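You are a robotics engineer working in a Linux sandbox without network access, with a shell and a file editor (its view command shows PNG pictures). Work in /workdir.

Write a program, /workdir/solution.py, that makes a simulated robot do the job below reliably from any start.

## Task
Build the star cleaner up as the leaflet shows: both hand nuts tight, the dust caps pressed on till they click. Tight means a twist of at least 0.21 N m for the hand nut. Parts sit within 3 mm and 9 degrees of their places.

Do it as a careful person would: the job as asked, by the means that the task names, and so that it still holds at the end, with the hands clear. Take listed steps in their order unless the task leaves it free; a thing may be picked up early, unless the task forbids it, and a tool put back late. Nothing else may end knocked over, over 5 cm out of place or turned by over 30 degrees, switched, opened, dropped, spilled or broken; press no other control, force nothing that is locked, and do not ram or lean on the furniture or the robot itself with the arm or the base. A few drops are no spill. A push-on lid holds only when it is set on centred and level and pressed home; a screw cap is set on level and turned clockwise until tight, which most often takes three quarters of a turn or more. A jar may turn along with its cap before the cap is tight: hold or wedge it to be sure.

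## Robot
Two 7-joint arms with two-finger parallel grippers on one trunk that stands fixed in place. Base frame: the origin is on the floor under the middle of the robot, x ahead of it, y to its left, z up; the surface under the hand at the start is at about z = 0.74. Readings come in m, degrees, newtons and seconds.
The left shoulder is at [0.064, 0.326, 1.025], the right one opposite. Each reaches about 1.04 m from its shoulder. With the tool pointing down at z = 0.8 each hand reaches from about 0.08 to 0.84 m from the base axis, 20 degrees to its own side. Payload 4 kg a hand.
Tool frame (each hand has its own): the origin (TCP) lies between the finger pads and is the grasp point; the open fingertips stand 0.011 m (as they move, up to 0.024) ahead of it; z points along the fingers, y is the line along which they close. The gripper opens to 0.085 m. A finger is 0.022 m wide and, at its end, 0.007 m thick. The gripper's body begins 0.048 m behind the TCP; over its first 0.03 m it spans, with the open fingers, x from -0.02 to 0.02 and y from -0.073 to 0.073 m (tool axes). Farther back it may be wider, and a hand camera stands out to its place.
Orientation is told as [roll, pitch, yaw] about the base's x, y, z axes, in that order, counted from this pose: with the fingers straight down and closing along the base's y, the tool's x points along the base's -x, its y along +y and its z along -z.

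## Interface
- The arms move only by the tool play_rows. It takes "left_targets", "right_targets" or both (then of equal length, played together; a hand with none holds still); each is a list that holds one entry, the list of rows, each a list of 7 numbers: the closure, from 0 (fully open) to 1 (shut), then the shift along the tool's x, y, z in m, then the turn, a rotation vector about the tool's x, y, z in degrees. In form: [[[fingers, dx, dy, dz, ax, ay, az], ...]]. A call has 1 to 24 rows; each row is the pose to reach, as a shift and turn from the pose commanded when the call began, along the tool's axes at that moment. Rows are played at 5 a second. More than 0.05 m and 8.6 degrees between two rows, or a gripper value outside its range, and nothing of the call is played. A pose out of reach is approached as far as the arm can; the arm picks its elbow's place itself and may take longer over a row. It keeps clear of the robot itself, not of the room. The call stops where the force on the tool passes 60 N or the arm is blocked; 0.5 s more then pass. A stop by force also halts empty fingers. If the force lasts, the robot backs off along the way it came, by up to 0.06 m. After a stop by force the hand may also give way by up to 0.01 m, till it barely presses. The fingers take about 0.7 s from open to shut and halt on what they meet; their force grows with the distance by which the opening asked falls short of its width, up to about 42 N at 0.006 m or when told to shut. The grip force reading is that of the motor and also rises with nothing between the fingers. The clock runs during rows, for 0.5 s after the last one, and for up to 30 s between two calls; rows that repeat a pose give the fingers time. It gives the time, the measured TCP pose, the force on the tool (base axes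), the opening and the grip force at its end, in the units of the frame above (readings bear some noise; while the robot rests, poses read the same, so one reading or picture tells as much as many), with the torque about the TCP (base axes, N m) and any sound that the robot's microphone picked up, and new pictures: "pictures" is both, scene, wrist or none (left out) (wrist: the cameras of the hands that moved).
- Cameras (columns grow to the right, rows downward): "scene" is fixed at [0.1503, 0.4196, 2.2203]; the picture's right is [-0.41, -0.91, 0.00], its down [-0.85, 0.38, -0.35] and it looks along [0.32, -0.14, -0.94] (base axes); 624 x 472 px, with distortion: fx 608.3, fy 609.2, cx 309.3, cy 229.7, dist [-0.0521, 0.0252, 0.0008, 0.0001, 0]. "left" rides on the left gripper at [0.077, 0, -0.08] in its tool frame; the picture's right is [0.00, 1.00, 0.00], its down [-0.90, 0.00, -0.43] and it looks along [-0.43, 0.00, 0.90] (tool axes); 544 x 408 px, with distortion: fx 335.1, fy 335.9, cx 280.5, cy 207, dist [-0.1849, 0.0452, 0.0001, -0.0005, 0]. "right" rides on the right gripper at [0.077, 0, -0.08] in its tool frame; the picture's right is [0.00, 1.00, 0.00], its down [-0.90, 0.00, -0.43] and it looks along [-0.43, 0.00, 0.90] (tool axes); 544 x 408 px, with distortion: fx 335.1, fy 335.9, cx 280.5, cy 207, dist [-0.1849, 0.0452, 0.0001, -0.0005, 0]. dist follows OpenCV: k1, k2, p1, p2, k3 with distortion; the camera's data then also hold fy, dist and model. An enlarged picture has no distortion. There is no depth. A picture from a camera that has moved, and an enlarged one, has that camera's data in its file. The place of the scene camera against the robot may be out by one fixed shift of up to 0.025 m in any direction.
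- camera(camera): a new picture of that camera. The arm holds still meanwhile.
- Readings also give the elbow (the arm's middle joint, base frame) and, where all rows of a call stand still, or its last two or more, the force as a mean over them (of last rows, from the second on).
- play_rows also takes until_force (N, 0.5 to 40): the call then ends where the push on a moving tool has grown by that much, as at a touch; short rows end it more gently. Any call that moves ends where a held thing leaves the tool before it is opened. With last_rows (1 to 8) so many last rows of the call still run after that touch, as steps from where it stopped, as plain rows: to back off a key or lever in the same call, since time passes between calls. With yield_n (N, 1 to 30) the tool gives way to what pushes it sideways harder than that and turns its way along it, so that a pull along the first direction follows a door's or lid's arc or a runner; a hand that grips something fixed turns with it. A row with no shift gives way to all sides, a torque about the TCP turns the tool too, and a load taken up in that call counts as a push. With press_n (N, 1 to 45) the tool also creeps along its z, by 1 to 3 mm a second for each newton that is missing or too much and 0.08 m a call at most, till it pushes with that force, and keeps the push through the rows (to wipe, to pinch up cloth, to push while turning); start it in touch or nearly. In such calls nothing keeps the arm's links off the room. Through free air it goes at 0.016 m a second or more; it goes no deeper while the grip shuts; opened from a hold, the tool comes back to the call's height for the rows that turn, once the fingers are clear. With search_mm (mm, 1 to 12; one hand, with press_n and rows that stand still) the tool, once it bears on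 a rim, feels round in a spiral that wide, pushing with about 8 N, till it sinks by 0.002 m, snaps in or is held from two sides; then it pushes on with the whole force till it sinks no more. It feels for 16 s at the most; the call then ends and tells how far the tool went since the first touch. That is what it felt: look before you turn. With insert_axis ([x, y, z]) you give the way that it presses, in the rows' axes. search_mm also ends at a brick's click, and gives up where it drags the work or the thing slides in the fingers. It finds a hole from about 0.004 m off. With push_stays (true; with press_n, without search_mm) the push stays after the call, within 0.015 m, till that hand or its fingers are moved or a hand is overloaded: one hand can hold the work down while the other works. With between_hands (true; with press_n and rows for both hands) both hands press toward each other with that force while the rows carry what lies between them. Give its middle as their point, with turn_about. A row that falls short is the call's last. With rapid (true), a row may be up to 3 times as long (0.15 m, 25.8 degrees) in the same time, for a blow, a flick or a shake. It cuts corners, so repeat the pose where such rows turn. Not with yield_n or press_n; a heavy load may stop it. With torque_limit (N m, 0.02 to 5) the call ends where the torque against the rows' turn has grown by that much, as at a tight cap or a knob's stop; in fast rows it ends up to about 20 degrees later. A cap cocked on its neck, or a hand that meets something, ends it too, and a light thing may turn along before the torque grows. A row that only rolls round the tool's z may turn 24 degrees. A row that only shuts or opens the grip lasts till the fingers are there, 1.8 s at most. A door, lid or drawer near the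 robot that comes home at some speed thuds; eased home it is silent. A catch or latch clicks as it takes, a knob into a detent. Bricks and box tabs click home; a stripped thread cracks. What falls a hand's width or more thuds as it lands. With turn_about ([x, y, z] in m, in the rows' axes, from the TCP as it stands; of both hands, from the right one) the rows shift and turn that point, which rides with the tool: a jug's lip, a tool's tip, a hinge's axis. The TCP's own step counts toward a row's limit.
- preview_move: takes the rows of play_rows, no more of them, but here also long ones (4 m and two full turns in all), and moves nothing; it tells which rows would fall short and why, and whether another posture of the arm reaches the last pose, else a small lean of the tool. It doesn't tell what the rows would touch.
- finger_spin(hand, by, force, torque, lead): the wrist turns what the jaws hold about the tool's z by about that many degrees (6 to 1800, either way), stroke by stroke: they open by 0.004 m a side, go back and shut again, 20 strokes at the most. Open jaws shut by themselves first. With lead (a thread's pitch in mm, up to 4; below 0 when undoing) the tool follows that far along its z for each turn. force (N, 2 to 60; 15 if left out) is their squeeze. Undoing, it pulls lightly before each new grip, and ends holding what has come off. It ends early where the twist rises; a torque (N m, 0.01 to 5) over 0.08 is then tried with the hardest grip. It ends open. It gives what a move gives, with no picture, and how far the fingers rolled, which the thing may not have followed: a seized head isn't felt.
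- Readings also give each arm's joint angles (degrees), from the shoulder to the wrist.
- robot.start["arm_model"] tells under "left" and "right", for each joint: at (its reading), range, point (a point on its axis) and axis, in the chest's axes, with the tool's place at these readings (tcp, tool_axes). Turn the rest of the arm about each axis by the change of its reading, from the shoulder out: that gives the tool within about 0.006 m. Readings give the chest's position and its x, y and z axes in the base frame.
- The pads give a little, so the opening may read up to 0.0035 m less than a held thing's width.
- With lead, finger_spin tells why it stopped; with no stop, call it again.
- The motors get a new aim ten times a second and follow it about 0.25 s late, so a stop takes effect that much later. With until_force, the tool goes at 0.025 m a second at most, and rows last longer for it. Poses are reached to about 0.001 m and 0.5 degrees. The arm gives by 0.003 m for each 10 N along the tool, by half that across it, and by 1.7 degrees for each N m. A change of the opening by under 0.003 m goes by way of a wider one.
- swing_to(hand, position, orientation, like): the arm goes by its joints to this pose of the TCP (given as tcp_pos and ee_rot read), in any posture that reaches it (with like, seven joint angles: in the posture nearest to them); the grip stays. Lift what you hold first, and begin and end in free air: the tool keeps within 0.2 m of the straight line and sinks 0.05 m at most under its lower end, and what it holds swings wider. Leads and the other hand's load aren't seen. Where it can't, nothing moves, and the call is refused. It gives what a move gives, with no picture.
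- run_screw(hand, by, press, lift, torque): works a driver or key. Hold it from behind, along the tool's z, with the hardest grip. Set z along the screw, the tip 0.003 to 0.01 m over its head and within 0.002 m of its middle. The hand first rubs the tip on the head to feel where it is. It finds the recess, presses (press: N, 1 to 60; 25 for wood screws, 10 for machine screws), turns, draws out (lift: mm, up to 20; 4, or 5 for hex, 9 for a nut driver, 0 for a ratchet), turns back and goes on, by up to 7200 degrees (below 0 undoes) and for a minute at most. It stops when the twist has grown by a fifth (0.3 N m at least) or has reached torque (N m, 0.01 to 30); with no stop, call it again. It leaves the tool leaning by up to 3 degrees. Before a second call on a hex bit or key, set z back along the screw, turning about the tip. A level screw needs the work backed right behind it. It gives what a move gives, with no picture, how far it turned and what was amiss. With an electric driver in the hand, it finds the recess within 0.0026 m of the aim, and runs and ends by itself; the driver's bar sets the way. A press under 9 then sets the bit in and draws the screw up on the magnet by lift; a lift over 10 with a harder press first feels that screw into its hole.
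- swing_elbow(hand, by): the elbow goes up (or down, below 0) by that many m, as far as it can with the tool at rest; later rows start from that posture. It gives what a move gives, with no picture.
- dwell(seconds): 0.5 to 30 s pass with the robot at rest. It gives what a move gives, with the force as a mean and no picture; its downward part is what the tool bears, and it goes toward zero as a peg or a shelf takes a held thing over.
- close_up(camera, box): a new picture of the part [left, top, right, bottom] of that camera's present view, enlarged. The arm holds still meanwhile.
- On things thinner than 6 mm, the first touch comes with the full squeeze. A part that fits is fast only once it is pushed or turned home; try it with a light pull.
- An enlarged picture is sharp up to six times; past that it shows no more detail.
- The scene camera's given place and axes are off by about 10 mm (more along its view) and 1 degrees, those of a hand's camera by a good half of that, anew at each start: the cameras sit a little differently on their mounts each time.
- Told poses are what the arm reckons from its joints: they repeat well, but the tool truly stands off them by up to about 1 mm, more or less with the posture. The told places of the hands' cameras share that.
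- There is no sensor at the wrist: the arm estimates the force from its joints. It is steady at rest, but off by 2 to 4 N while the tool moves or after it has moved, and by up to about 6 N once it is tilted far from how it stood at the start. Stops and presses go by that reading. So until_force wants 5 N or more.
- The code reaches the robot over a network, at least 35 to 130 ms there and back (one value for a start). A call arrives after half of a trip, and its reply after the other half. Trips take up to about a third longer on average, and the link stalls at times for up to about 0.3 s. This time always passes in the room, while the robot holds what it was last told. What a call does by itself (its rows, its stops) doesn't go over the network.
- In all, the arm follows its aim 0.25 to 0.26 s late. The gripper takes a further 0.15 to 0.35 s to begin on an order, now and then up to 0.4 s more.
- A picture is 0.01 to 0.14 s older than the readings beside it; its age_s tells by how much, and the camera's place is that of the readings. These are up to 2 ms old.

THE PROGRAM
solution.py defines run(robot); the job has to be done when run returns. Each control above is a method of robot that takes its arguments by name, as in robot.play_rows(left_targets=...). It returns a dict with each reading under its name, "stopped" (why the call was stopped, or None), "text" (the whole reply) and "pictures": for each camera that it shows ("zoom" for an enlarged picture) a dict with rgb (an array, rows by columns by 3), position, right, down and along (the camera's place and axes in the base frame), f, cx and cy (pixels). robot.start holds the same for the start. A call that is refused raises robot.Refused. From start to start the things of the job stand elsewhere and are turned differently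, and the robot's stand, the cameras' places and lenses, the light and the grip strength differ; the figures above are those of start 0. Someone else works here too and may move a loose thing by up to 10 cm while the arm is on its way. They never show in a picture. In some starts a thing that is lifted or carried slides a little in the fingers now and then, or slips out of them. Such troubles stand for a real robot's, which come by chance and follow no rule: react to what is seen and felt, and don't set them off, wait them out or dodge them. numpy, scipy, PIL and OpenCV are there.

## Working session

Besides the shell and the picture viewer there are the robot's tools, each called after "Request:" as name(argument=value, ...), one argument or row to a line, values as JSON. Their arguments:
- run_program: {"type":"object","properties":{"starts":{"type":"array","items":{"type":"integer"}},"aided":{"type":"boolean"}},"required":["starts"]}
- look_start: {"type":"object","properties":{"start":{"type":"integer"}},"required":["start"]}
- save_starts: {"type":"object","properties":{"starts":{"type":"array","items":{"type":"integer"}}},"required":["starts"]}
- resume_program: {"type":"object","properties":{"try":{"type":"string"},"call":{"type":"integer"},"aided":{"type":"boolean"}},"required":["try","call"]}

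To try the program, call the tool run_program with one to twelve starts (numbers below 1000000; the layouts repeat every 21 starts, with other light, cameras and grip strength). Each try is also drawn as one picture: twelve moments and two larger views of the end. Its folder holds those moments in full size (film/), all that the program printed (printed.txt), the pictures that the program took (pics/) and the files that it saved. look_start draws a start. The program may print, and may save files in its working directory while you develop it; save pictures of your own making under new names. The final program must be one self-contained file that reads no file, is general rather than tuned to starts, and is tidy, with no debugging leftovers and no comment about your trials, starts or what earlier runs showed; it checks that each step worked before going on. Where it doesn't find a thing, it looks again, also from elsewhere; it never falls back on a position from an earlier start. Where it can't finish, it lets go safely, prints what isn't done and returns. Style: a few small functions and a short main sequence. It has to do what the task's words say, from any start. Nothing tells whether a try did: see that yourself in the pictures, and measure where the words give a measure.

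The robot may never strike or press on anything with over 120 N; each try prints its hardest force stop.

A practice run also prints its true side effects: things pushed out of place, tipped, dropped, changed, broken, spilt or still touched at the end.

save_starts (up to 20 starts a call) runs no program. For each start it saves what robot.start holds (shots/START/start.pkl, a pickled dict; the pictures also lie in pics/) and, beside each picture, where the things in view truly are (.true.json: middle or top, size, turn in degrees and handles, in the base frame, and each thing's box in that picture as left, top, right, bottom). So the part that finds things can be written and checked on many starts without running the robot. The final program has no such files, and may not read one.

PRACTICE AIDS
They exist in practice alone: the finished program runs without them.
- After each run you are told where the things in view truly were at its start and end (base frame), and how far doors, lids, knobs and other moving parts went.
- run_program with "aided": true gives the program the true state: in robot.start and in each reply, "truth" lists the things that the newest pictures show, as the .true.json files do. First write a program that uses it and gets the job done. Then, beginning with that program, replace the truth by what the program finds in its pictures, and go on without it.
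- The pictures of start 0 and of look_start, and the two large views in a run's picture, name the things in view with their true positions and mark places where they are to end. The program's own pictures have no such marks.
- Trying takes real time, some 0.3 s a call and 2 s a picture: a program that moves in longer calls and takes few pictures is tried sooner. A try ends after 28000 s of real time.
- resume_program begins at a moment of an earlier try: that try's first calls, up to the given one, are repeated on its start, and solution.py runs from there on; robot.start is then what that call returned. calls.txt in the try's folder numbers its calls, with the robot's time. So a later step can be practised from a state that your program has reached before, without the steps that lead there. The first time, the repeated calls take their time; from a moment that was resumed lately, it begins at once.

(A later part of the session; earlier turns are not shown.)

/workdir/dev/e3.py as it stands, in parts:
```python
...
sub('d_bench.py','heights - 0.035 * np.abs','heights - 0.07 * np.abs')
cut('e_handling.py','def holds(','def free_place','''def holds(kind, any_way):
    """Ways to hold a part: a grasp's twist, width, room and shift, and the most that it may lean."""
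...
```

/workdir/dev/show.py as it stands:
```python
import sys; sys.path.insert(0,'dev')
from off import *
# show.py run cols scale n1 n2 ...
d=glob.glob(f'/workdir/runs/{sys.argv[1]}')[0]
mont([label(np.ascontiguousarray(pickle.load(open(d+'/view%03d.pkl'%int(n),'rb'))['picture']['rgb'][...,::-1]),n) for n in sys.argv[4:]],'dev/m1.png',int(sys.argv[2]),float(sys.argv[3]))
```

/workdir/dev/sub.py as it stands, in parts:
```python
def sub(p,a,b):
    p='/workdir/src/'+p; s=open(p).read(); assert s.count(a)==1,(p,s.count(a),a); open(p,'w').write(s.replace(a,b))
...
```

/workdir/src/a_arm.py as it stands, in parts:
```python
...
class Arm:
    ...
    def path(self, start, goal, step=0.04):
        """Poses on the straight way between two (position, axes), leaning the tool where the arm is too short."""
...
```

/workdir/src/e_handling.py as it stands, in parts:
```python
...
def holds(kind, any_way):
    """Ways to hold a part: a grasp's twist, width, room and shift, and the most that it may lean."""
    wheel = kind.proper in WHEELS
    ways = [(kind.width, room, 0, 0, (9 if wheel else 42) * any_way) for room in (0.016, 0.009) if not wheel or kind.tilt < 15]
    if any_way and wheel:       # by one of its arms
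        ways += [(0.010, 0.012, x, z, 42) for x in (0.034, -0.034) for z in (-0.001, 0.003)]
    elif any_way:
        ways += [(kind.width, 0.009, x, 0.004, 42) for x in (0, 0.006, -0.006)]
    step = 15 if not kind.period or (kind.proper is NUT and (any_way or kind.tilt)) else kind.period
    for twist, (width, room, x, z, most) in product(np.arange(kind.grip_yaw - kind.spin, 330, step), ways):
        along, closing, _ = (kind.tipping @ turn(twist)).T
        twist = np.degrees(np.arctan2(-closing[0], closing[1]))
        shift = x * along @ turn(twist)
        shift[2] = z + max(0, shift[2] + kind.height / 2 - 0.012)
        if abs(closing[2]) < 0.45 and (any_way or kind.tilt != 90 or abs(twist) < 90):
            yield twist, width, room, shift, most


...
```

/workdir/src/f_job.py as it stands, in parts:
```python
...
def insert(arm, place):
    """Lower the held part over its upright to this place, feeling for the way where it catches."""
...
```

```bash
cd /workdir && cat src/f_job.py dev/rec.py; cat dev/x_odd.py
```

```text
NUT_TORQUE = 0.5
PITCH = 0.00125
LOWEST_TCP = PIN_TOP - 0.046        # below this the gripper's body would meet the pin
SEARCH = [(0, 0, 0), (0, 0, 0), (0, 1.2, 0), (0, -1.2, 0), (1, 0, 0), (-1, 0, 0), (0, 0, 4), (0, 0, -4),
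          (0, 2.4, 0), (0, -2.4, 0), (2, 0, 0), (-2, 0, 0)]         # x and y in mm, and yaw


def plan():
    """The leaflet's steps: the kind of part, its upright's offset to the left of the base's middle, and its height."""
    pairs = [((ORANGE, SHAFT), (RING, -SHAFT)), ((BLUE, -SHAFT), (RING, SHAFT))] * 3
    stacks = [(kind, offset, DECK + level * RING.height) for level, pair in enumerate(pairs) for kind, offset in pair]
    return stacks + [(BAR, 0, SHOULDER)] + [(kind, side * offset, SHOULDER + BAR.height)
                                            for kind, offset in ((NUT, POST), (CAP, SHAFT)) for side in (1, -1)]


def seat(base, kind, offset, height):
    return Part(kind, upright(base, offset) + [0, 0, height - TABLE, 90])


def check_grasp(arm):
    """See how the part sits in the fingers, and allow for it."""
    grasp, kind = arm.grasp, arm.grasp.part.kind
    view = arm.look()
    position, axes = view.tool
    yaw = tool_angles(axes)[2]
    expected = np.r_[0, 0, 0, yaw - grasp.twist]
    expected[:3] = position - grasp.pose(expected)[0]
    edges = kind.edges[np.abs((placed(kind.edges[:, 0], expected)[0] - position) @ axes[:, 1]) < kind.width / 2 + 0.002]
    spans = [np.r_[0.005 * axes[:, 0], 0], np.r_[0.002 * axes[:, 1], 0], [0, 0, 0.006, 0],
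             [0, 0, 0, np.degrees(0.003 / (kind.radius + kind.half_length)) * bool(kind.period)]]
    place, quality = fit([view], edges, expected - [0, 0, 0.002, 0], spans, 4)
    print("inhand", kind.name, np.round(1000 * (place - expected)[:3] @ turn(yaw), 2), round((place - expected)[3], 2), round(quality, 2))
    if quality < 0.6:
        raise Setback(f"the {kind.name} sits askew in the fingers")
    grasp.shift -= (place - expected)[:3] @ turn(yaw)
    grasp.twist -= (place - expected)[3]


def insert(arm, place):
    """Lower the held part over its upright to this place, feeling for the way where it catches."""
    for dx, dy, twist in SEARCH:
        position, axes = arm.grasp.pose(place + [dx / 1000, dy / 1000, 0, twist])
        arm.move(np.r_[position[:2], arm.position[2]], axes)
        arm.move(position, axes, 0.004, until_force=9)
        arm.check_hold()
        miss = arm.measured()[0] - position
        print("insert", (dx, dy, twist), np.round(1000 * miss, 1), arm.reading("contact_force"), bool(arm.reply["stopped"]))
        if miss[2] < 0.0045:
            return
        if not (dx or dy or twist):         # the chamfers push the hand the right way
            place = place + np.r_[miss[:2], 0, 0]
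        arm.move(arm.position + 0.004 * UP)
    raise Setback(f"the {arm.grasp.part.kind.name} does not go on")


def find_seated(bench, arm, goal):
    """The part's place if it is seen to sit where it belongs, else None."""
    spans = np.diag([0.001, 0.001, 0.004, {ORANGE: 6, BLUE: 6, NUT: 22}.get(goal.kind, 0)])
    for aside in (0, 0.03, -0.03):
        view = bench.look_down(arm, goal.place, PIN_TOP + 0.055, arm.mount_yaw, aside)
        place, quality = fit([view], goal.kind.edges, goal.place, spans)
        print("seated", goal.kind.name, np.round(1000 * (place - goal.place)[:3], 1), round((place - goal.place)[3], 1), round(quality, 2))
        if quality > 0.6 and abs(place[2] - goal.place[2]) < 0.0045:
            return place


def holds_twist(bench, arm, goal):
    """Whether the nut is down on the bar and stands a firm twist."""
    place = find_seated(bench, arm, goal)
    if place is None:
        return False
    twist = arm.mount_yaw - place[3] + wrap(place[3] + NUT.grip_yaw - arm.mount_yaw, NUT.period)
    grasp = Grasp(arm, goal, twist, NUT.width, shift=0.002 * UP)
    position, axes = grasp.pose(np.r_[goal.place[:3], place[3]])
    arm.move(position, axes, 0.005, until_force=8)
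    arm.grip(0)
    arm.play([(arm.position, turn(-angle) @ arm.axes) for angle in np.arange(1, 21)], torque_limit=NUT_TORQUE)
    print("twist", arm.reading("torque"), arm.reading("opening"), round(tool_angles(axes)[2] - arm.reading("ee_rot")[2], 1), arm.reply["stopped"])
    tight = bool(arm.reply["stopped"])
    arm.grip(NUT.width + 0.014)
    return tight


def tighten(bench, arm, goal):
    """Run the held nut, which rests on its stud, down till it is tight."""
    arm.grasp, foot = None, goal.place[2] + 0.0075
    for _ in range(8):
        text = arm.call("finger_spin", hand=arm.name, by=1080, lead=1000 * PITCH, torque=NUT_TORQUE)
        arm.width = arm.reading("opening")
        print("spin", [line for line in text.split("\n") if not line.startswith(("left", "right", "chest"))], arm.position, arm.reading("ee_rot"))
        foot = max(goal.place[2], foot - float(re.search(r"rolled: (\S+)", text)[1]) / 360 * PITCH)
        if "twist" in text and holds_twist(bench, arm, goal):
            return
        position = Grasp(arm, goal, 0, NUT.width).pose(np.r_[goal.place[:2], foot + 0.002, 0])[0]
        arm.move(position, tool_axes([0, 0, tool_angles(arm.axes)[2]]), 0.005, until_force=8)
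    raise Unfinished("a hand nut does not get tight")


def press_home(arm, place):
    """Press the held cap on till it clicks."""
    for force in (12, 15, 19, 24, 30):
        print("press", force, np.round(1000 * (arm.measured()[0] - arm.grasp.pose(place)[0]), 1), [line[:40] for line in arm.reply["text"].split("\n") if not line.startswith(("left", "right", "chest"))])
        if "snap" in arm.reply["text"]:
            return
        arm.move(np.r_[arm.position[:2], arm.grasp.pose(place)[0][2] - 0.03], step=0.002, until_force=force)
        arm.check_hold()
    if "snap" not in arm.reply["text"]:
        raise Setback("the dust cap did not click")


def mount(bench, arm, goal):
    kind, grasp = goal.kind, fetch(bench, arm, goal.kind)
    place = np.r_[goal.place[:3], arm.mount_yaw - grasp.twist]
    if kind in (*WHEELS, BAR):
        place[3] += wrap(goal.place[3] - place[3], kind.period)
    bench.travel(arm, *grasp.pose(np.r_[place[:2], PIN_TOP + 0.012, place[3]]))
    check_grasp(arm)
    short = max({NUT: 0.006, CAP: 0.003}.get(kind, 0), LOWEST_TCP - grasp.pose(place)[0][2])
    insert(arm, place + [0, 0, short, 0])
    if kind is NUT:
        tighten(bench, arm, goal)
    else:
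        if kind is CAP:
            press_home(arm, place)
        let_go(arm, PIN_TOP + 0.04 - arm.position[2])
    if find_seated(bench, arm, goal) is None:
        raise Setback(f"the {kind.name} is not seen in its place", goal)


def make_room(bench, steps):
    """Move the parts away that the finished work would shut in."""
    finished = [seat(bench.base, *step) for step in steps]
    for part in list(bench.loose):
        if not any(grasp.score > 0.008 for arm in bench.arms for grasp in grasps(bench, arm, part, True, finished)):
            if bench.distance(part.place[:3], []) < 0.1 and part.kind is not BAR:
                bring_near(bench, [part], bench.arms[int(bench.base[1] < 0)], finished)
                return make_room(bench, steps)


def persist(bench, action, *arguments):
    """Try an action till it works.  After a setback, empty the hands and see where the part has got to."""
    part = None
    for _ in range(10):
        try:
            for arm in bench.arms:
                if arm.grasp:
                    part = put_down(bench, arm, arm)
            if part:
                bench.forget(part)
                recover(bench, part.kind.proper, part.place)
                part = None
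            return action(bench, *arguments)
        except Setback as setback:
            print(f"Setback: {setback}.")
            part, last = setback.part or part, setback
    raise Unfinished(last)


def run(robot):
    arms = [Arm(robot, "left", 1), Arm(robot, "right", -1)]
    bench = set_up(arms)
    steps = plan()
    persist(bench, make_room, steps)
    for step in steps:
        arm = arms[int(upright(bench.base, step[1])[1] < 0)]
        goal = seat(arm.base, *step)
        persist(bench, mount, arm, goal)
        bench.mounted.append(goal)
    for arm in arms:
        bench.park(arm)


import builtins, copy, pickle, time, traceback
SHOTS, LOG, ARMS = [], open('log.txt', 'w'), []
np.set_printoptions(precision=4, suppress=True, linewidth=200)
def now(): return max([a.reply['t'] for a in ARMS] or [0])
def print(*a):
    builtins.print('%6.1f' % now(), *a, file=LOG, flush=True)
def _brief(x):
    if isinstance(x, Arm): return x.name
    if isinstance(x, Kind): return x.name
    if isinstance(x, Part): return '%s%s' % (x.kind.name + (' tilt %d' % x.kind.tilt if x.kind.proper is not x.kind else ''), np.round(x.place, 4).tolist())
    if isinstance(x, Grasp): return 'G(%s %s yaw %.0f lean %.0f room %.3f sh %s sc %.4f)' % (x.arm.name, _brief(x.part), (x.twist + x.part.place[3]) % 360, x.lean, x.room, x.shift, x.score)
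    if isinstance(x, Bench): return ''
    if isinstance(x, (list, tuple)): return '[%d]' % len(x)
    return str(x)
def _trace(name):
    f = globals()[name]
    def g(*a, **k):
        print('>', name, *map(_brief, a))
        r = f(*a, **k)
        if r is not None: print('<', name, _brief(r))
        return r
    globals()[name] = g
for _n in ('pick', 'free_place', 'rake', 'mount', 'calibrate', 'recover', 'set_right', 'take'): _trace(_n)
_init, _look, _play, _set_up, _run = Arm.__init__, Arm.look, Arm.play, set_up, run
def _i(self, *a): _init(self, *a); ARMS.append(self)
def _rec(self, box=None):
    v = _look(self, box)
    who = [f.name for f in traceback.extract_stack()[-5:-1]]
    g = self.grasp
    SHOTS.append(0)
    pickle.dump(dict(arm=self.name, picture=v.picture, tool=v.tool, width=v.width, error=self.camera_error.copy(), t=self.reply['t'], box=box, who=who, base=self.base,
                     grasp=g and (g.part.kind.name, g.twist, g.lean, g.shift, g.width)), open('view%03d.pkl' % (len(SHOTS) - 1), 'wb'))
    print('  view', len(SHOTS) - 1, who[-1], self.name, np.round(v.tool[0], 3), np.round(tool_angles(v.tool[1])), self.reading('joint angles'))
    return v
def _p(self, poses, **o):
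    ok = _play(self, poses, **o)
    extra = [l for l in self.reply['text'].split('\n') if l and not l.startswith(('left', 'right', 'chest', 't:'))]
    if not ok or extra: print('  play', self.name, ok, o, extra, 'aim', poses[-1][0], 'at', self.position, self.reading('contact_force'), self.reading('opening'), self.reading('joint angles'))
    return ok
def set_up(arms):
    b = _set_up(arms)
    print('base', b.base, 'leaflet', b.leaflet, [(a.base, a.camera_error) for a in arms])
    print(len(b.loose), [_brief(p) + ' %.2f' % p.quality for p in sorted(b.loose, key=lambda p: p.kind.name)])
    return b
def run(robot):
    t = time.process_time()
    try: _run(robot)
    except Exception:
        print(traceback.format_exc()); builtins.print(traceback.format_exc()[-300:])
    print('cpu', time.process_time() - t)
Arm.__init__, Arm.look, Arm.play = _i, _rec, _p


def tip_over(bench, arm, spot, lean=72):
    yaw = arm.easy_yaw(spot)
    axes = tool_axes([0, lean, yaw])
    at = np.r_[spot[:2], TABLE + 0.024] - 0.016 * axes[:, 2] * [1, 1, 0]
    bench.travel(arm, at + 0.06 * UP, axes)
    arm.move(at, axes, 0.004, until_force=8)
    print('tip', arm.measured()[0] - at, arm.reading('joint angles'), arm.reading('elbow'))
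    let_go(arm, 0.06)
    return yaw


def regrip(bench, arm, kind, spot, yaw):
    part = Part(kind, np.r_[spot[:2], TABLE, yaw])
    grasp = Grasp(arm, part, 0, kind.width, 0.03)
    position, axes = grasp.pose(part.place)
    arm.width = kind.width + 0.03
    bench.travel(arm, position + 0.08 * UP, axes)
    arm.look()
    arm.move(position, axes, 0.005, until_force=8)
    arm.grip(0)
    arm.grasp = grasp
    arm.move(position + 0.04 * UP, axes)


def clear_spot(bench, arm, extra=0.04):
    spots = [np.array([x, y, TABLE]) for x in np.arange(0.5, 0.8, 0.02) for y in np.arange(-0.6, 0.6, 0.02) if y * arm.side > 0.05]
    spots = [s for s in spots if 0.6 < np.linalg.norm((s - arm.shoulder)[:2]) < 0.72 and bench.distance(s, bench.others()) > extra]
    for s in sorted(spots, key=lambda s: abs(s[1] - bench.base[1])):
        axes = tool_axes([0, 72, arm.easy_yaw(s)])
        if bench.clearance(s + 0.024 * UP, axes, hand_balls(0.05), bench.others()) > 0.012:
            return s


def drop(bench, arm, at, lean=0):
    grasp = arm.grasp
    bench.travel(arm, np.array(at), tool_axes([0, lean, arm.easy_yaw(at)]))
    arm.grasp = None
    arm.grip(grasp.width + 0.02)
    arm.move(arm.position + 0.05 * UP)


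def _run(robot):
    arms = left, right = [Arm(robot, "left", 1), Arm(robot, "right", -1)]
    bench = set_up(arms)
    for kind, arm, twice in ((RING, left, 0), (CAP, right, 0), (CAP, right, 1), (NUT, right, 0), (NUT, right, 1)):
        try:
            fetch(bench, arm, kind)
            spot = clear_spot(bench, arm)
            yaw = tip_over(bench, arm, spot)
            if twice:
                regrip(bench, arm, kind, spot, yaw)
                tip_over(bench, arm, spot)
            bench.mounted.append(Part(kind, np.r_[spot, 0]))
            print('staged', kind.name, twice, spot, yaw)
            bench.look_down(arm, spot, 0.85, yaw)
        except Setback as e:
            print(e)
    b = bench.base
    ring = min((p for p in bench.loose if p.kind is RING), key=lambda p: -p.place[1])
    bench.loose.remove(ring); bench.mounted.append(ring)
    for kind, arm, at in ((ORANGE, left, ring.place[:3] + [0.025, 0, 0.06]), (ORANGE, left, b[:3] + [-0.065, 0.08, 0.2]), (BLUE, right, b[:3] + [-0.02, -0.075, 0.2]),
                          (RING, right, b[:3] + [-0.03, 0.0, 0.2]), (RING, right, b[:3] + [0.01, 0.06, 0.2]), (BLUE, right, b[:3] + [-0.062, -0.02, 0.12])):
        try:
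            fetch(bench, arm, kind)
            drop(bench, arm, at)
        except Setback as e:
            print(e)
    for arm in arms:
        arm.width = FULL_WIDTH
    print('final views')
    for y in (0.36, 0.24, 0.12, 0, -0.12, -0.24, -0.36):
        for x in (0.5, 0.68):
            bench.overlook(x, b[1] + y)
    for arm in arms:
        bench.park(arm)
```

View /workdir/start0/pics/000_scene.png

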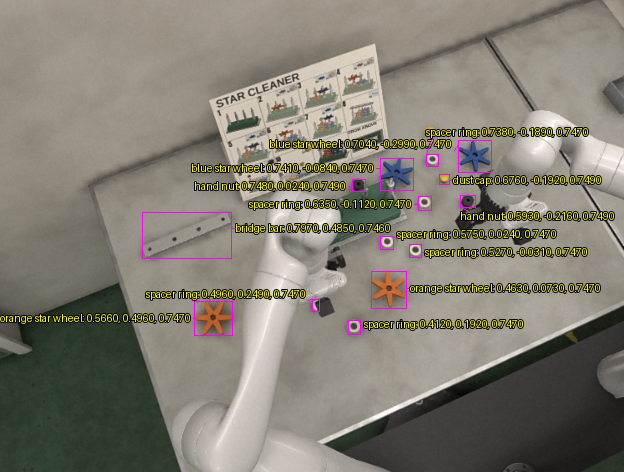

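```bash
cd /workdir && ls runs | tail -20; ls dev; cat dev/sub.py dev/off.py dev/mk.sh dev/lg.sh dev/win.sh; grep -hE "slipped" runs/019*/log.txt
```

```text
018_start2
018_start3
018_start4
018_start6
018_start7
018_start8
019_start21
019_start22
019_start23
019_start24
019_start25
019_start26
019_start27
019_start28
019_start29
019_start30
019_start31
019_start46
020_start1
020_start8
a.txt
b.txt
benches.pkl
cal0.pkl
cal6.pkl
corr004.npy
det0.pkl
det6.pkl
e1.py
e2.py
e3.py
geo.py
good_019.py
good_019_dev.py
kin.py
last.sh
lg.sh
lib0.py
m1.png
m2.png
m3.png
mk.sh
mont.py
o0.png
o1.png
o10.png
o2.png
o3.png
o4.png
o5.png
o6.png
o7.png
o8.png
o9.png
off.py
plan_test.py
rec.py
regress.py
seat_test.py
shade_stat.py
show.py
src_019
stray_fit.py
stray_test.py
sub.py
summ.py
t1.py
t10.py
t11.py
t12.py
t2.py
t3.py
t4.py
t5.py
t6.py
t7.py
t8.py
t9.py
tri.py
win.sh
x_nut.py
x_odd.py
def sub(p,a,b):
    p='/workdir/src/'+p; s=open(p).read(); assert s.count(a)==1,(p,s.count(a),a); open(p,'w').write(s.replace(a,b))
def cut(p,a,b,new):
    """replace from the text a up to (not including) the text b"""
    p='/workdir/src/'+p; s=open(p).read(); i=s.index(a); j=s.index(b,i+1) if b else len(s); open(p,'w').write(s[:i]+new+s[j:])
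"""offline helpers: load the program's parts and recorded views"""
import glob, pickle, sys, json, re, numpy as np, cv2, types
sys.path.insert(0,'/workdir/dev')
from mont import mont
np.set_printoptions(precision=4,suppress=True,linewidth=170)
S=types.ModuleType('S'); sys.modules['S']=S
exec(compile(''.join(open(f).read() for f in sorted(glob.glob('/workdir/src/*.py'))),'solution','exec'),S.__dict__)
class FakeRobot:
    def __init__(s): s.start=pickle.load(open('/workdir/shots/1/start.pkl','rb'))
def load(run):
    d=glob.glob(f'/workdir/runs/{run}')[0]; r=FakeRobot()
    arms={n:S.Arm(r,n,s) for n,s in (('left',1),('right',-1))}; V=[]
    for f in sorted(glob.glob(d+'/view*.pkl')):
        p=pickle.load(open(f,'rb')); a=arms[p['arm']]
        v=S.View(a,p['picture']); v.tool=p['tool']; v.width=p['width']; v.rec=p; V.append(v)
    return arms,V
def bgr(v): return np.ascontiguousarray(v.picture['rgb'][...,::-1])
def truth(s):
    T={}
    for c in ('scene','left','right'):
        for t in json.load(open(f'/workdir/shots/{s}/pics/000_{c}.true.json'))['things']: T[(t['name'],tuple(t['centre']))]=t
    return list(T.values())
def draw(im,v,edges,p,col=(0,255,255),scale=1):
    for u in v.project(S.placed(edges[:,:3],np.array(p,float))[0]):
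        cv2.circle(im,tuple(int(round(c*16)) for c in (u+0.5)*scale-0.5),8,col,-1,cv2.LINE_AA,4)
def calibrated(s):
    arms,V=load(f'014_start{s}'); C={**pickle.load(open('/workdir/dev/cal0.pkl','rb')),**pickle.load(open('/workdir/dev/cal6.pkl','rb'))}
    for n,a in arms.items(): a.camera_error=C[s,n]
    return arms,V
YB={0:0.08,1:-0.02,2:-0.02,3:-0.07,4:0.08,5:0.28,6:-0.12,7:-0.07,8:-0.02,9:-0.07,10:-0.07}
def views(run):
    """recorded views, each with the camera error that held at the end of the set-up"""
    arms,V=load(run)
    for v in V:
        v.arm.camera_error=v.rec['error']
        if v.rec.get('base') is not None: v.arm.base=v.rec['base']
    return arms,V
def label(im,t): cv2.putText(im,str(t),(5,20),0,0.6,(0,255,255),2); return im
#!/bin/bash
cd /workdir; cat src/*.py dev/rec.py > solution.py; python3 -m pyflakes solution.py 2>/dev/null | head; python3 -c "import ast;ast.parse(open('solution.py').read())"; date
#!/bin/bash
# lg.sh run_start pattern-to-start-from [lines]
sed -n "/$2/,\$p" /workdir/runs/$1/log.txt | grep -v "  view" | sed -e 's/stopped in row [0-9]* (\w* hand): the force on the tool changed by as much as was asked; the commanded pose now lies on the row.s line, as far along as the tool got/FORCE/g' -e 's/ star wheel//g; s/spacer //g; s/bridge //g; s/hand nut/nut/g; s/dust cap/cap/g; s/  */ /g' | cut -c1-${4:-250} | head -${3:-60}
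#!/bin/bash
# win.sh RUN_startS from to
awk -v a=$2 -v b=$3 '$1+0>=a && $1+0<=b' /workdir/runs/$1/log.txt | sed -e 's/stopped in row [0-9]* (\w* hand): the force on the tool changed by as much as was asked; the commanded pose now lies on the row.s line, as far along as the tool got/FORCE/g' -e 's/ star wheel//g; s/spacer //g; s/bridge //g; s/hand nut/nut/g; s/dust cap/cap/g; s/  */ /g; s/the commanded pose is now the measured one//; s/\[[-0-9., ]*\]$//' | grep -v "< free_place\|> free_place" | cut -c1-${4:-200}
 607.8 Setback: the blue star wheel slipped out of the fingers.
 531.2 Setback: the spacer ring slipped out of the fingers.
 203.2 Setback: the orange star wheel slipped out of the fingers.
1102.6 Setback: the dust cap slipped out of the fingers.
 559.3 Setback: the bridge bar slipped out of the fingers.
 652.5 Setback: the hand nut slipped out of the fingers.
 682.5 Setback: the hand nut slipped out of the fingers.
```

```bash
cd /workdir && python3 - <<'E'
import sys; sys.path.insert(0,'dev')
from sub import *
sub('e_handling.py',"product(np.arange(kind.grip_yaw - kind.spin, 330, step), ways)","product(kind.grip_yaw - kind.spin + np.arange(0, 360, step), ways)")
E
for f in runs/019*/log.txt runs/018*/log.txt; do grep -B4 "slipped" $f | grep -E "play|slipped|< pick|inhand|insert" | sed -e 's/  */ /g' | cut -c1-260; done
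```

```text
 605.9 < pick G(left blue star wheel[0.5204, -0.0799, 0.74, 28.5902] yaw 149 lean 0 room 0.016 sh (0, 0, 0) sc 0.0197)
 607.8 play left False {} ['stopped in row 7 (left hand): the held thing left the tool; the commanded pose is now the measured one'] aim [0.674 0.0469 0.9266] at [ 0.5997 -0.0133 0.938 ] [1.0, 0.3, 0.5] 0.0212 [22.8, 53.3, -27.9, 46.7, 22.3, 83.3, 18.4]
 607.8 Setback: the blue star wheel slipped out of the fingers.
 530.0 < pick G(right spacer ring[0.5593, -0.0804, 0.74, 0.0] yaw 240 lean 0 room 0.016 sh (0, 0, 0) sc 0.0192)
 531.2 play right False {} ['stopped in row 3 (right hand): the held thing left the tool; the commanded pose is now the measured one'] aim [ 0.6728 -0.0533 0.931 ] at [ 0.5611 -0.0802 0.8445] [2.7, 1.9, 3.4] 0.0 [4.5, 52.1, -43.3, 78.0, 37.4, 63.7, 7.2]
 531.2 Setback: the spacer ring slipped out of the fingers.
 198.9 < pick G(left orange star wheel[0.5057, 0.4045, 0.74, 16.5259] yaw 197 lean 0 room 0.016 sh (0, 0, 0) sc 0.0198)
 203.2 play left False {} ['stopped in row 18 (left hand): the held thing left the tool; the commanded pose is now the measured one'] aim [0.6726 0.1127 0.9266] at [0.6734 0.1126 0.9297] [-1.7, 0.8, -1.4] 0.0096 [14.1, 54.9, -16.9, 42.1, 13.8, 84.5, 64.8]
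 203.2 Setback: the orange star wheel slipped out of the fingers.
1100.4 < pick G(right dust cap[0.6601, -0.5408, 0.74, 0.0] yaw 165 lean 0 room 0.016 sh (0, 0, 0) sc 0.0199)
1102.6 play right False {} ['stopped in row 9 (right hand): the held thing left the tool; the commanded pose is now the measured one'] aim [ 0.6732 -0.0886 0.9316] at [ 0.6669 -0.3732 0.8356] [1.4, 1.7, -1.1] 0.0 [-6.1, 50.8, -4.0, 67.0, 3.5, 61.3, 25.2]
1102.6 Setback: the dust cap slipped out of the fingers.
 556.5 < pick G(left bridge bar[0.7674, 0.2982, 0.74, -89.1896] yaw 91 lean 0 room 0.016 sh (0, 0, 0) sc 0.0178)
 559.3 play left False {} ['stopped in row 11 (left hand): the held thing left the tool; the commanded pose is now the measured one'] aim [0.56 0.1608 0.8018] at [0.6686 0.2324 0.8023] [-2.4, -0.5, 2.5] 0.0 [-0.3, 56.7, -20.9, 64.6, 19.9, 61.9, 5.8]
 559.3 Setback: the bridge bar slipped out of the fingers.
 630.4 play right False {'until_force': 8} ["stopped in row 8 (right hand): the force on the tool changed by as much as was asked; the commanded pose now lies on the row's line, as far along as the tool got"] aim [ 0.56 -0.1708 0.7676] at [ 0.5606 -0.1705 0.76
 652.5 Setback: the hand nut slipped out of the fingers.
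 682.5 Setback: the hand nut slipped out of the fingers.
 445.1 < pick G(left blue star wheel[0.5007, -0.1803, 0.74, 19.0324] yaw 139 lean 0 room 0.016 sc 0.0198)
 447.5 play left False {} ['stopped in row 10 (left hand): the held thing left the tool; the commanded pose is now the measured one'] aim [0.6746 0.0468 0.9266] at [ 0.6134 -0.0324 0.9387] [0.6, 3.4, -0.9] 0.0115 [27.6, 56.4, -19.8, 37.7, 16.6, 87.1, 32.5]
 447.5 Setback: the blue star wheel slipped out of the fingers.
1564.4 < pick G(left dust cap[0.5607, 0.0371, 0.74, 0.0] yaw 135 lean 0 room 0.016 sc 0.0196)
1566.3 play left False {} ['stopped in row 7 (left hand): the held thing left the tool; the commanded pose is now the measured one'] aim [0.6746 0.0468 0.9316] at [0.623 0.0443 0.9453] [0.3, 3.7, -2.9] 0.0 [15.5, 52.8, -32.7, 48.1, 25.9, 84.3, 30.3]
1566.3 Setback: the dust cap slipped out of the fingers.
 397.5 < pick G(right blue star wheel[0.7195, -0.3528, 0.74, -24.1707] yaw 156 lean 0 room 0.016 sc 0.0194)
 400.2 play right False {} ['stopped in row 11 (right hand): the held thing left the tool; the commanded pose is now the measured one'] aim [ 0.675 -0.1035 0.9266] at [ 0.6972 -0.2269 0.9372] [-0.3, 0.5, 1.2] 0.0 [-4.4, 58.1, -45.0, 43.2, 36.7, 88.4, 9.2]
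 400.2 Setback: the blue star wheel slipped out of the fingers.
 526.5 < pick G(right spacer ring[0.7919, -0.1584, 0.74, 0.0] yaw 195 lean 9 room 0.016 sc 0.0177)
 528.6 Setback: the spacer ring slipped out of the fingers.
```

```bash
cd /workdir && grep -l "203.2 Setback" runs/019*/log.txt; for s in 23 24 25 26 27; do grep -q "203.2 Setback" runs/019_start$s/log.txt && dev/win.sh 019_start$s 195 260; done; grep -l "652.5 Setback" runs/019*/log.txt;  grep -l "682.5 Setback" runs/019*/log.txt
```

```text
runs/019_start25/log.txt
 198.9 < pick G(left orange[0.5057, 0.4045, 0.74, 16.5259] yaw 197 lean 0 room 0.016 sh (0, 0, 0) sc 0.0198)
 203.2 play left False {} ['stopped in row 18 (left hand): the held thing left the tool; '] aim [0.6726 0.1127 0.9266] at [0.6734 0.1126 0.9297] [-1.7, 0.8, -1.4] 0.0096 
 203.2 Setback: the orange slipped out of the fingers.
 206.4 view 29 overlook left [0.61 0.125 1.045] [ 0. 25. 160.] 
 206.4 > mount left orange
 206.4 > pick G(left orange[0.4823, 0.1955, 0.74, 6.1041] yaw 186 lean 0 room 0.016 sh (0, 0, 0) sc 0.0194)
 211.6 view 30 look_again left [0.481 0.196 0.843] [ 0. -0. -174.] 
 219.6 < pick G(left orange[0.4829, 0.1946, 0.74, 6.0717] yaw 186 lean 0 room 0.016 sh (0, 0, 0) sc 0.0194)
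 223.4 view 31 check_grasp left [0.672 0.114 0.928] [-0. 0. 90.] 
 223.4 inhand orange [ 0.42 0.31 -0.78] -0.07 0.94
 230.8 insert (0, 0, 0) [0.6 0.2 0.1] [-1.2, 0.6, -0.5] False
 235.2 view 32 look_down left [0.673 0.112 0.947] [ 0. -0. 90.] 
 235.2 seated orange [-0.2 0.2 -0.4] 0.0 0.87
 235.2 > mount left ring
 235.2 > pick G(left ring[0.6127, 0.2766, 0.74, 0.0] yaw 180 lean 0 room 0.016 sh (0, 0, 0) sc 0.0199)
 240.2 view 33 look_again left [0.613 0.277 0.847] [ 0. -0. -180.] 
 247.9 < pick G(left ring[0.6131, 0.2765, 0.74, 0.0] yaw 180 lean 0 room 0.016 sh (0, 0, 0) sc 0.0199)
 251.7 view 34 check_grasp left [0.671 0.046 0.931] [-0. 0. 90.] 
 251.7 inhand ring [ 0.23 0.44 -1.23] 0.0 0.85
 258.8 insert (0, 0, 0) [-0. 0.2 0.5] [-1.3, 1.1, -0.7] False
runs/019_start31/log.txt
runs/019_start31/log.txt
```

```bash
cd /workdir && grep -n "Setback\|> mount" runs/019_start25/log.txt | cut -c1-150 | head -30; dev/win.sh 019_start31 625 700; python3 dev/show.py 019_start25 2 1.3 29 31
```

```text
35: 180.9 > mount  left orange star wheel[0.6726, 0.1127, 0.7792, 89.875]
40: 203.2 Setback: the orange star wheel slipped out of the fingers.
42: 206.4 > mount  left orange star wheel[0.6726, 0.1127, 0.7792, 89.875]
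51: 235.2 > mount  left spacer ring[0.6725, 0.0467, 0.7792, 89.875]
60: 263.8 > mount  left blue star wheel[0.6725, 0.0467, 0.7932, 89.875]
69: 291.0 > mount  left spacer ring[0.6726, 0.1127, 0.7932, 89.875]
78: 317.5 > mount  left orange star wheel[0.6726, 0.1127, 0.8072, 89.875]
87: 345.2 > mount  left spacer ring[0.6725, 0.0467, 0.8072, 89.875]
96: 378.6 > mount  left blue star wheel[0.6725, 0.0467, 0.8212, 89.875]
105: 406.3 > mount  left spacer ring[0.6726, 0.1127, 0.8212, 89.875]
114: 433.4 > mount  left orange star wheel[0.6726, 0.1127, 0.8352, 89.875]
118: 446.7 Setback: the fingers did not close on the orange star wheel.
120: 450.0 > mount  left orange star wheel[0.6726, 0.1127, 0.8352, 89.875]
134: 495.5 > mount  left spacer ring[0.6725, 0.0467, 0.8352, 89.875]
143: 520.0 > mount  left blue star wheel[0.6725, 0.0467, 0.8492, 89.875]
157: 577.4 > mount  left spacer ring[0.6726, 0.1127, 0.8492, 89.875]
166: 604.8 > mount  left bridge bar[0.6725, 0.0797, 0.8652, 89.875]
175: 634.1 > mount  left hand nut[0.6728, 0.1797, 0.8772, 89.875]
196: 884.5 > mount  right hand nut[0.6746, -0.0184, 0.8775, 89.8611]
217:1123.3 > mount  left dust cap[0.6726, 0.1127, 0.8772, 89.875]
234:1174.5 > mount  left dust cap[0.6725, 0.0467, 0.8772, 89.875]
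 630.4 play right False {'until_force': 8} ["FORCE"] aim [ 0.56 -0.1708 0.7676] at [ 0.5606 -0.1705 0.7682] [-0.6, -1.2, -0.5] 0.0312 
 633.2 > pick G(left nut[0.56, -0.1708, 0.74, 85.164] yaw 108 lean 0 room 0.016 sh (0, 0, 0) sc 0.0185)
 644.1 view 72 look_again left [ 0.56 -0.171 0.847] [ 0. -0. 108.] 
 652.5 Setback: the nut slipped out of the fingers.
 653.3 play left False {} ['stopped in row 1 (left hand): the held thing left the tool; '] aim [0.36 0.44 1.08] at [ 0.5578 -0.1687 0.7967] [-0.5, 0.8, -3.4] 0.0 
 663.4 view 73 overlook right [ 0.495 -0.182 1.045] [ 0. 25. -161.] 
 663.4 > mount left nut
 663.4 > pick G(left nut[0.5659, -0.1641, 0.74, -6.25] yaw 151 lean 0 room 0.016 sh (0, 0, 0) sc 0.0178)
 674.8 view 74 look_again left [ 0.566 -0.164 0.847] [ 0. 0. 151.] 
 682.5 Setback: the nut slipped out of the fingers.
 683.2 play left False {} ['stopped in row 1 (left hand): the held thing left the tool; '] aim [0.36 0.44 1.08] at [ 0.5655 -0.1628 0.8024] [0.1, 0.2, 1.2] 0.0 
 693.5 view 75 overlook right [ 0.501 -0.174 1.045] [ -0. 25. -161.] 
 693.5 > mount left nut
 693.5 > pick G(left nut[0.5683, -0.1609, 0.74, -5.625] yaw 17 lean 0 room 0.016 sh (0, 0, 0) sc 0.0170)
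```

View /workdir/dev/m1.png

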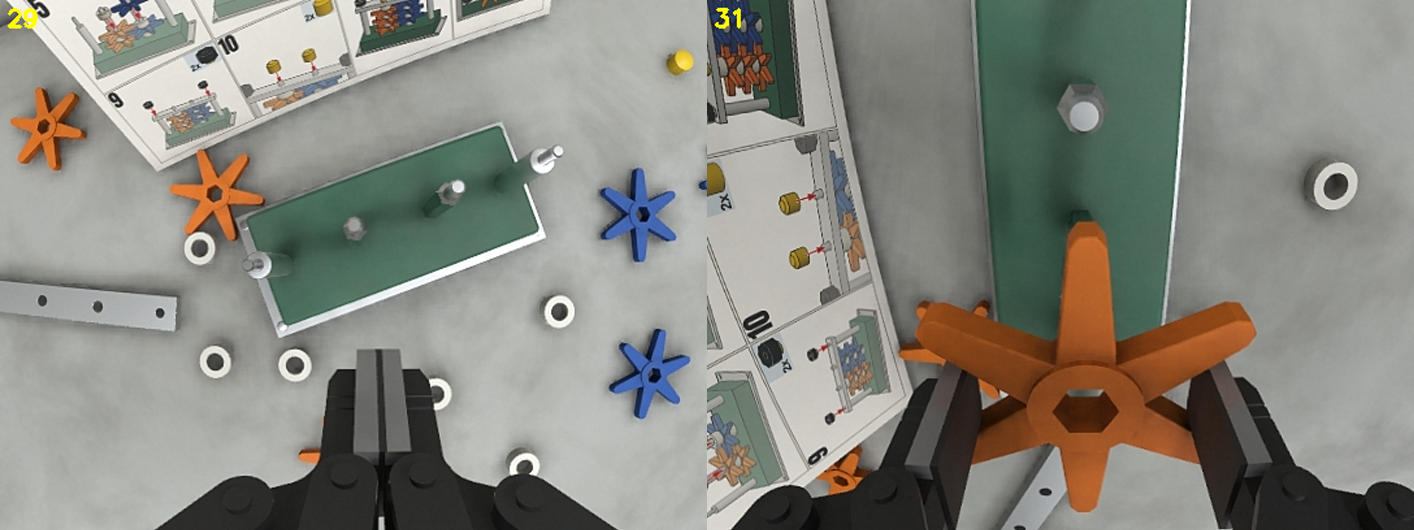

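```bash
cd /workdir && grep -h "Setback" runs/01[89]*/log.txt | sed -e 's/^ *[0-9.]* //' -e 's/orange star wheel\|blue star wheel\|spacer ring\|hand nut\|dust cap\|bridge bar/X/' | sort | uniq -c; grep -h "  play" runs/01[89]*/log.txt | grep -v "force on the tool changed\|left the tool\|snap\|twist\|torque" | cut -c1-260 | head -20
```

```text
     58 Setback: the X did not click.
      2 Setback: the X does not go on.
     11 Setback: the X slipped out of the fingers.
     12 Setback: the fingers did not close on the X.
      1 Setback: the right arm did not get through.
1210.8   play left False {'until_force': 12} [] aim [0.6745 0.1118 0.8994] at [0.6745 0.1118 0.8994] [-2.7, 3.2, 9.1] 0.0216 [13.9, 55.6, -16.7, 45.0, 13.9, 80.7, 64.2]
1211.7   play left False {'until_force': 16} [] aim [0.6745 0.1118 0.8994] at [0.6745 0.1118 0.8994] [-2.6, 3.6, 8.6] 0.0216 [13.9, 55.6, -16.7, 45.0, 13.9, 80.7, 64.2]
1212.6   play left False {'until_force': 22} [] aim [0.6745 0.1118 0.8994] at [0.6745 0.1118 0.8994] [-2.7, 3.3, 8.6] 0.0216 [13.9, 55.6, -16.7, 45.1, 13.9, 80.7, 64.2]
1244.9   play left False {'until_force': 12} [] aim [0.6744 0.1126 0.8999] at [0.6744 0.1126 0.8999] [-2.0, 2.0, 7.6] 0.0216 [13.7, 55.1, -16.7, 45.9, 13.9, 79.9, 64.1]
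1245.8   play left False {'until_force': 16} [] aim [0.6744 0.1126 0.8999] at [0.6744 0.1126 0.8999] [-2.2, 2.0, 7.7] 0.0216 [13.7, 55.1, -16.7, 45.9, 13.9, 79.9, 64.1]
1246.7   play left False {'until_force': 22} [] aim [0.6744 0.1126 0.8999] at [0.6744 0.1126 0.8999] [-1.9, 1.7, 7.3] 0.0216 [13.7, 55.1, -16.7, 45.9, 13.9, 79.9, 64.1]
1278.9   play left False {'until_force': 12} [] aim [0.6746 0.1118 0.9009] at [0.6746 0.1118 0.9009] [-1.7, 3.9, 8.5] 0.0216 [13.8, 55.3, -16.8, 45.5, 13.9, 80.3, 64.4]
1279.8   play left False {'until_force': 16} [] aim [0.6746 0.1118 0.9009] at [0.6746 0.1118 0.9009] [-1.4, 3.5, 8.6] 0.0216 [13.8, 55.3, -16.8, 45.5, 13.9, 80.3, 64.4]
1280.8   play left False {'until_force': 22} [] aim [0.6746 0.1118 0.9009] at [0.6746 0.1118 0.9009] [-1.4, 3.7, 8.3] 0.0216 [13.8, 55.3, -16.8, 45.5, 13.9, 80.3, 64.4]
1312.5   play left False {'until_force': 12} [] aim [0.6744 0.1122 0.8997] at [0.6744 0.1122 0.8997] [-2.9, 2.3, 7.3] 0.0216 [13.7, 55.4, -16.9, 45.3, 14.0, 80.5, 64.2]
1313.5   play left False {'until_force': 16} [] aim [0.6744 0.1122 0.8997] at [0.6744 0.1122 0.8997] [-3.0, 2.2, 7.1] 0.0216 [13.7, 55.4, -16.9, 45.3, 14.0, 80.5, 64.2]
1314.4   play left False {'until_force': 22} [] aim [0.6744 0.1122 0.8997] at [0.6744 0.1122 0.8997] [-3.1, 2.2, 7.3] 0.0216 [13.7, 55.4, -16.9, 45.3, 14.0, 80.5, 64.2]
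1402.8   play left False {'until_force': 9} [] aim [0.6745 0.0451 0.9005] at [0.6745 0.0451 0.9005] [-2.8, 3.7, 6.6] 0.0216 [20.8, 60.3, -15.3, 34.3, 13.3, 86.0, 60.6]
1403.8   play left False {'until_force': 12} [] aim [0.6745 0.0451 0.9005] at [0.6745 0.0451 0.9005] [-2.6, 3.6, 6.9] 0.0216 [20.8, 60.3, -15.3, 34.3, 13.3, 86.0, 60.6]
1404.7   play left False {'until_force': 16} [] aim [0.6745 0.0451 0.9005] at [0.6745 0.0451 0.9005] [-2.5, 3.9, 7.0] 0.0216 [20.8, 60.3, -15.3, 34.3, 13.3, 86.0, 60.6]
1405.7   play left False {'until_force': 22} [] aim [0.6745 0.0451 0.9005] at [0.6745 0.0451 0.9005] [-2.6, 3.8, 6.8] 0.0216 [20.8, 60.3, -15.3, 34.3, 13.3, 86.0, 60.6]
1436.8   play left False {'until_force': 9} [] aim [0.6746 0.0453 0.8996] at [0.6746 0.0453 0.8996] [-2.5, 2.7, 6.7] 0.0221 [19.8, 60.9, -19.5, 33.8, 17.0, 86.7, 59.5]
1437.8   play left False {'until_force': 12} [] aim [0.6746 0.0453 0.8996] at [0.6746 0.0453 0.8996] [-2.2, 2.8, 6.6] 0.0221 [19.8, 60.9, -19.5, 33.8, 17.0, 86.7, 59.5]
1438.7   play left False {'until_force': 16} [] aim [0.6746 0.0453 0.8996] at [0.6746 0.0453 0.8996] [-2.6, 2.9, 6.6] 0.0221 [19.8, 60.9, -19.5, 33.8, 17.0, 86.7, 59.5]
1439.7   play left False {'until_force': 22} [] aim [0.6746 0.0453 0.8996] at [0.6746 0.0453 0.8996] [-2.3, 2.9, 6.7] 0.0221 [19.8, 60.9, -19.5, 33.8, 17.0, 86.7, 59.5]
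```

```bash
cd /workdir && dev/win.sh 019_start25 634 900 330 | grep -v "  view" | head -40
```

```text
 634.1 view 72 look_down left [0.672 0.08 0.947] [ 0. 0. 90.] 
 634.1 seated bar [ 0.7 0.5 -0.4] 0.0 0.68
 634.1 > mount left nut
 634.1 > pick G(right nut[0.4926, -0.2389, 0.74, -6.25] yaw 196 lean 0 room 0.016 sh (0, 0, 0) sc 0.0199) True
 643.2 view 73 look_again right [ 0.492 -0.239 0.847] [ 0. -0. -164.] 
 650.7 < pick G(right nut[0.4945, -0.2378, 0.74, -6.4489] yaw 196 lean 0 room 0.016 sh (0, 0, 0) sc 0.0199)
 657.3 > pick G(left nut[0.5, -0.1799, 0.74, -3.6589] yaw 109 lean 0 room 0.016 sh (0, 0, 0) sc 0.0195)
 668.0 view 74 look_again left [ 0.5 -0.179 0.848] [ 0. 0. 109.] 
 675.6 < pick G(left nut[0.497, -0.1806, 0.74, -3.75] yaw 109 lean 0 room 0.016 sh (0, 0, 0) sc 0.0195)
 679.8 view 75 check_grasp left [0.673 0.18 0.931] [ 0. 0. 90.] 
 679.8 inhand nut [-0.97 0.15 0.67] 0.3 0.82
 683.4 insert (0, 0, 0) [ 0.2 -0.6 2.4] [-0.8, 1.7, 4.6] False
 745.2 spin ['t: 745.2', 'fingers rolled: 820.0', 'strokes: 6'] [0.673 0.1797 0.9105] 
 819.8 spin ['t: 819.8', 'fingers rolled: 900.0', 'strokes: 6'] [0.674 0.1794 0.9089] 
 874.1 spin ['t: 874.1', 'fingers rolled: 464.0', 'strokes: 5', 'stopped: the twist at the wrist rose to the torque asked for'] [0.6731 0.1793 0.9079] 
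 875.7 view 76 look_down left [0.673 0.18 0.947] [-0. 0. 90.] 
 875.7 seated nut [-0.1 -0.8 0.8] -10.4 0.94
 881.5 play left False {'torque_limit': 0.5} ['stopped in row 3 (left hand): the torque grew by the amount asked; '] aim [0.6728 0.1799 0.9062] at [0.673 0.1801 0.9062] [-2.3, -0.9, 0.7] 0.0291 
 881.5 twist [0.32, -0.76, -0.22] 0.0291 0.9 stopped in row 3 (left hand): the torque grew by the amount asked; 
 884.5 view 77 look_down left [0.673 0.18 0.947] [-0. -0. 90.] 
 884.5 seated nut [-0.1 -0.8 1.1] -10.4 0.93
 884.5 > mount right nut
 884.5 > pick G(right nut[0.8577, -0.3037, 0.74, -16.25] yaw 186 lean 15 room 0.016 sh (0, 0, 0) sc 0.0161) True
 895.1 view 78 look_again right [ 0.853 -0.305 0.85 ] [ -0. 15. -174.] 
```

```bash
cd /workdir && grep -B6 -A6 "did not get through" runs/01[89]*/log.txt | sed -e 's/  */ /g' | cut -c1-330; grep -B3 "does not go on" runs/01[89]*/log.txt | sed -e 's/  */ /g' | cut -c1-200
```

```text
runs/018_start3/log.txt- 519.0 view 61 look_again right [ 0.789 -0.159 0.849] [ 0. 9. -165.] [5.7, 70.9, -39.6, 27.7, 38.6, 78.3, -8.0]
runs/018_start3/log.txt- 526.5 < pick G(right spacer ring[0.7919, -0.1584, 0.74, 0.0] yaw 195 lean 9 room 0.016 sc 0.0177)
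runs/018_start3/log.txt- 526.5 > free_place G(right spacer ring[0.7919, -0.1584, 0.74, 0.0] yaw 195 lean 9 room 0.016 sc 0.0177) right [0]
runs/018_start3/log.txt- 526.5 < free_place spacer ring[0.76, -0.2708, 0.74, -10.1645]
runs/018_start3/log.txt- 528.6 Setback: the spacer ring slipped out of the fingers.
runs/018_start3/log.txt- 529.4 play right False {} ['stopped in row 1 (right hand): the held thing left the tool; the commanded pose is now the measured one'] aim [ 0.6842 -0.2742 1.045 ] at [ 0.7578 -0.2707 0.8035] [-0.1, 0.2, 1.0] 0.0 [-9.0, 65.3, -38.8, 52.9, 40.0, 63.2, -19.1]
runs/018_start3/log.txt: 529.4 Setback: the right arm did not get through.
runs/018_start3/log.txt- 529.4 > mount right spacer ring[0.675, -0.1035, 0.8363, 89.8796]
runs/018_start3/log.txt- 529.4 > pick G(left spacer ring[0.7076, 0.1031, 0.74, 0.0] yaw 240 lean 0 room 0.016 sc 0.0180) True
runs/018_start3/log.txt- 539.5 view 62 look_again left [0.706 0.102 0.847] [ -0. -0. -120.] [22.3, 63.3, 10.6, 37.5, -9.7, 79.9, -75.3]
runs/018_start3/log.txt- 547.2 < pick G(left spacer ring[0.7066, 0.1041, 0.74, 0.0] yaw 240 lean 0 room 0.016 sc 0.0180)
runs/018_start3/log.txt- 547.2 > free_place G(left spacer ring[0.7066, 0.1041, 0.74, 0.0] yaw 240 lean 0 room 0.016 sc 0.0180) right [0]
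runs/018_start3/log.txt- 547.2 < free_place spacer ring[0.58, 0.1292, 0.74, -81.1125]
runs/018_start0/log.txt-1656.6 insert (2, 0, 0) [ 0.2 -0.4 8.3] [0.0, 2.5, 0.7] True
runs/018_start0/log.txt-1660.0 play left False {'until_force': 9} ["stopped in row 4 (left hand): the force on the tool changed by as much as was asked; the commanded pose now lies on the row's line, 
runs/018_start0/log.txt-1660.0 insert (-2, 0, 0) [ 0.4 -0.5 8.1] [-0.5, 2.2, -1.1] True
runs/018_start0/log.txt:1660.9 Setback: the dust cap does not go on.
--
runs/018_start0/log.txt-1721.0 insert (2, 0, 0) [ 0.1 -1.2 7.3] [-2.0, 2.5, 18.4] False
runs/018_start0/log.txt-1724.0 play left False {'until_force': 9} [] aim [0.6735 0.0458 0.9075] at [0.6735 0.0458 0.9075] [1.0, 2.6, 18.0] 0.0221 [18.3, 61.4, -27.0, 32.9, 23.7, 88.2, 57.2]
runs/018_start0/log.txt-1724.0 insert (-2, 0, 0) [ 1.3 -0.6 7.4] [1.0, 2.6, 18.0] False
runs/018_start0/log.txt:1725.0 Setback: the dust cap does not go on.
--
runs/018_start0/log.txt- ~~~~~~~^^^^^^^^^^^^^^^^^^^^^^^^^
runs/018_start0/log.txt- File "solution.py", line 971, in persist
runs/018_start0/log.txt- raise Unfinished(last)
runs/018_start0/log.txt:<run_path>.Unfinished: the dust cap does not go on
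```

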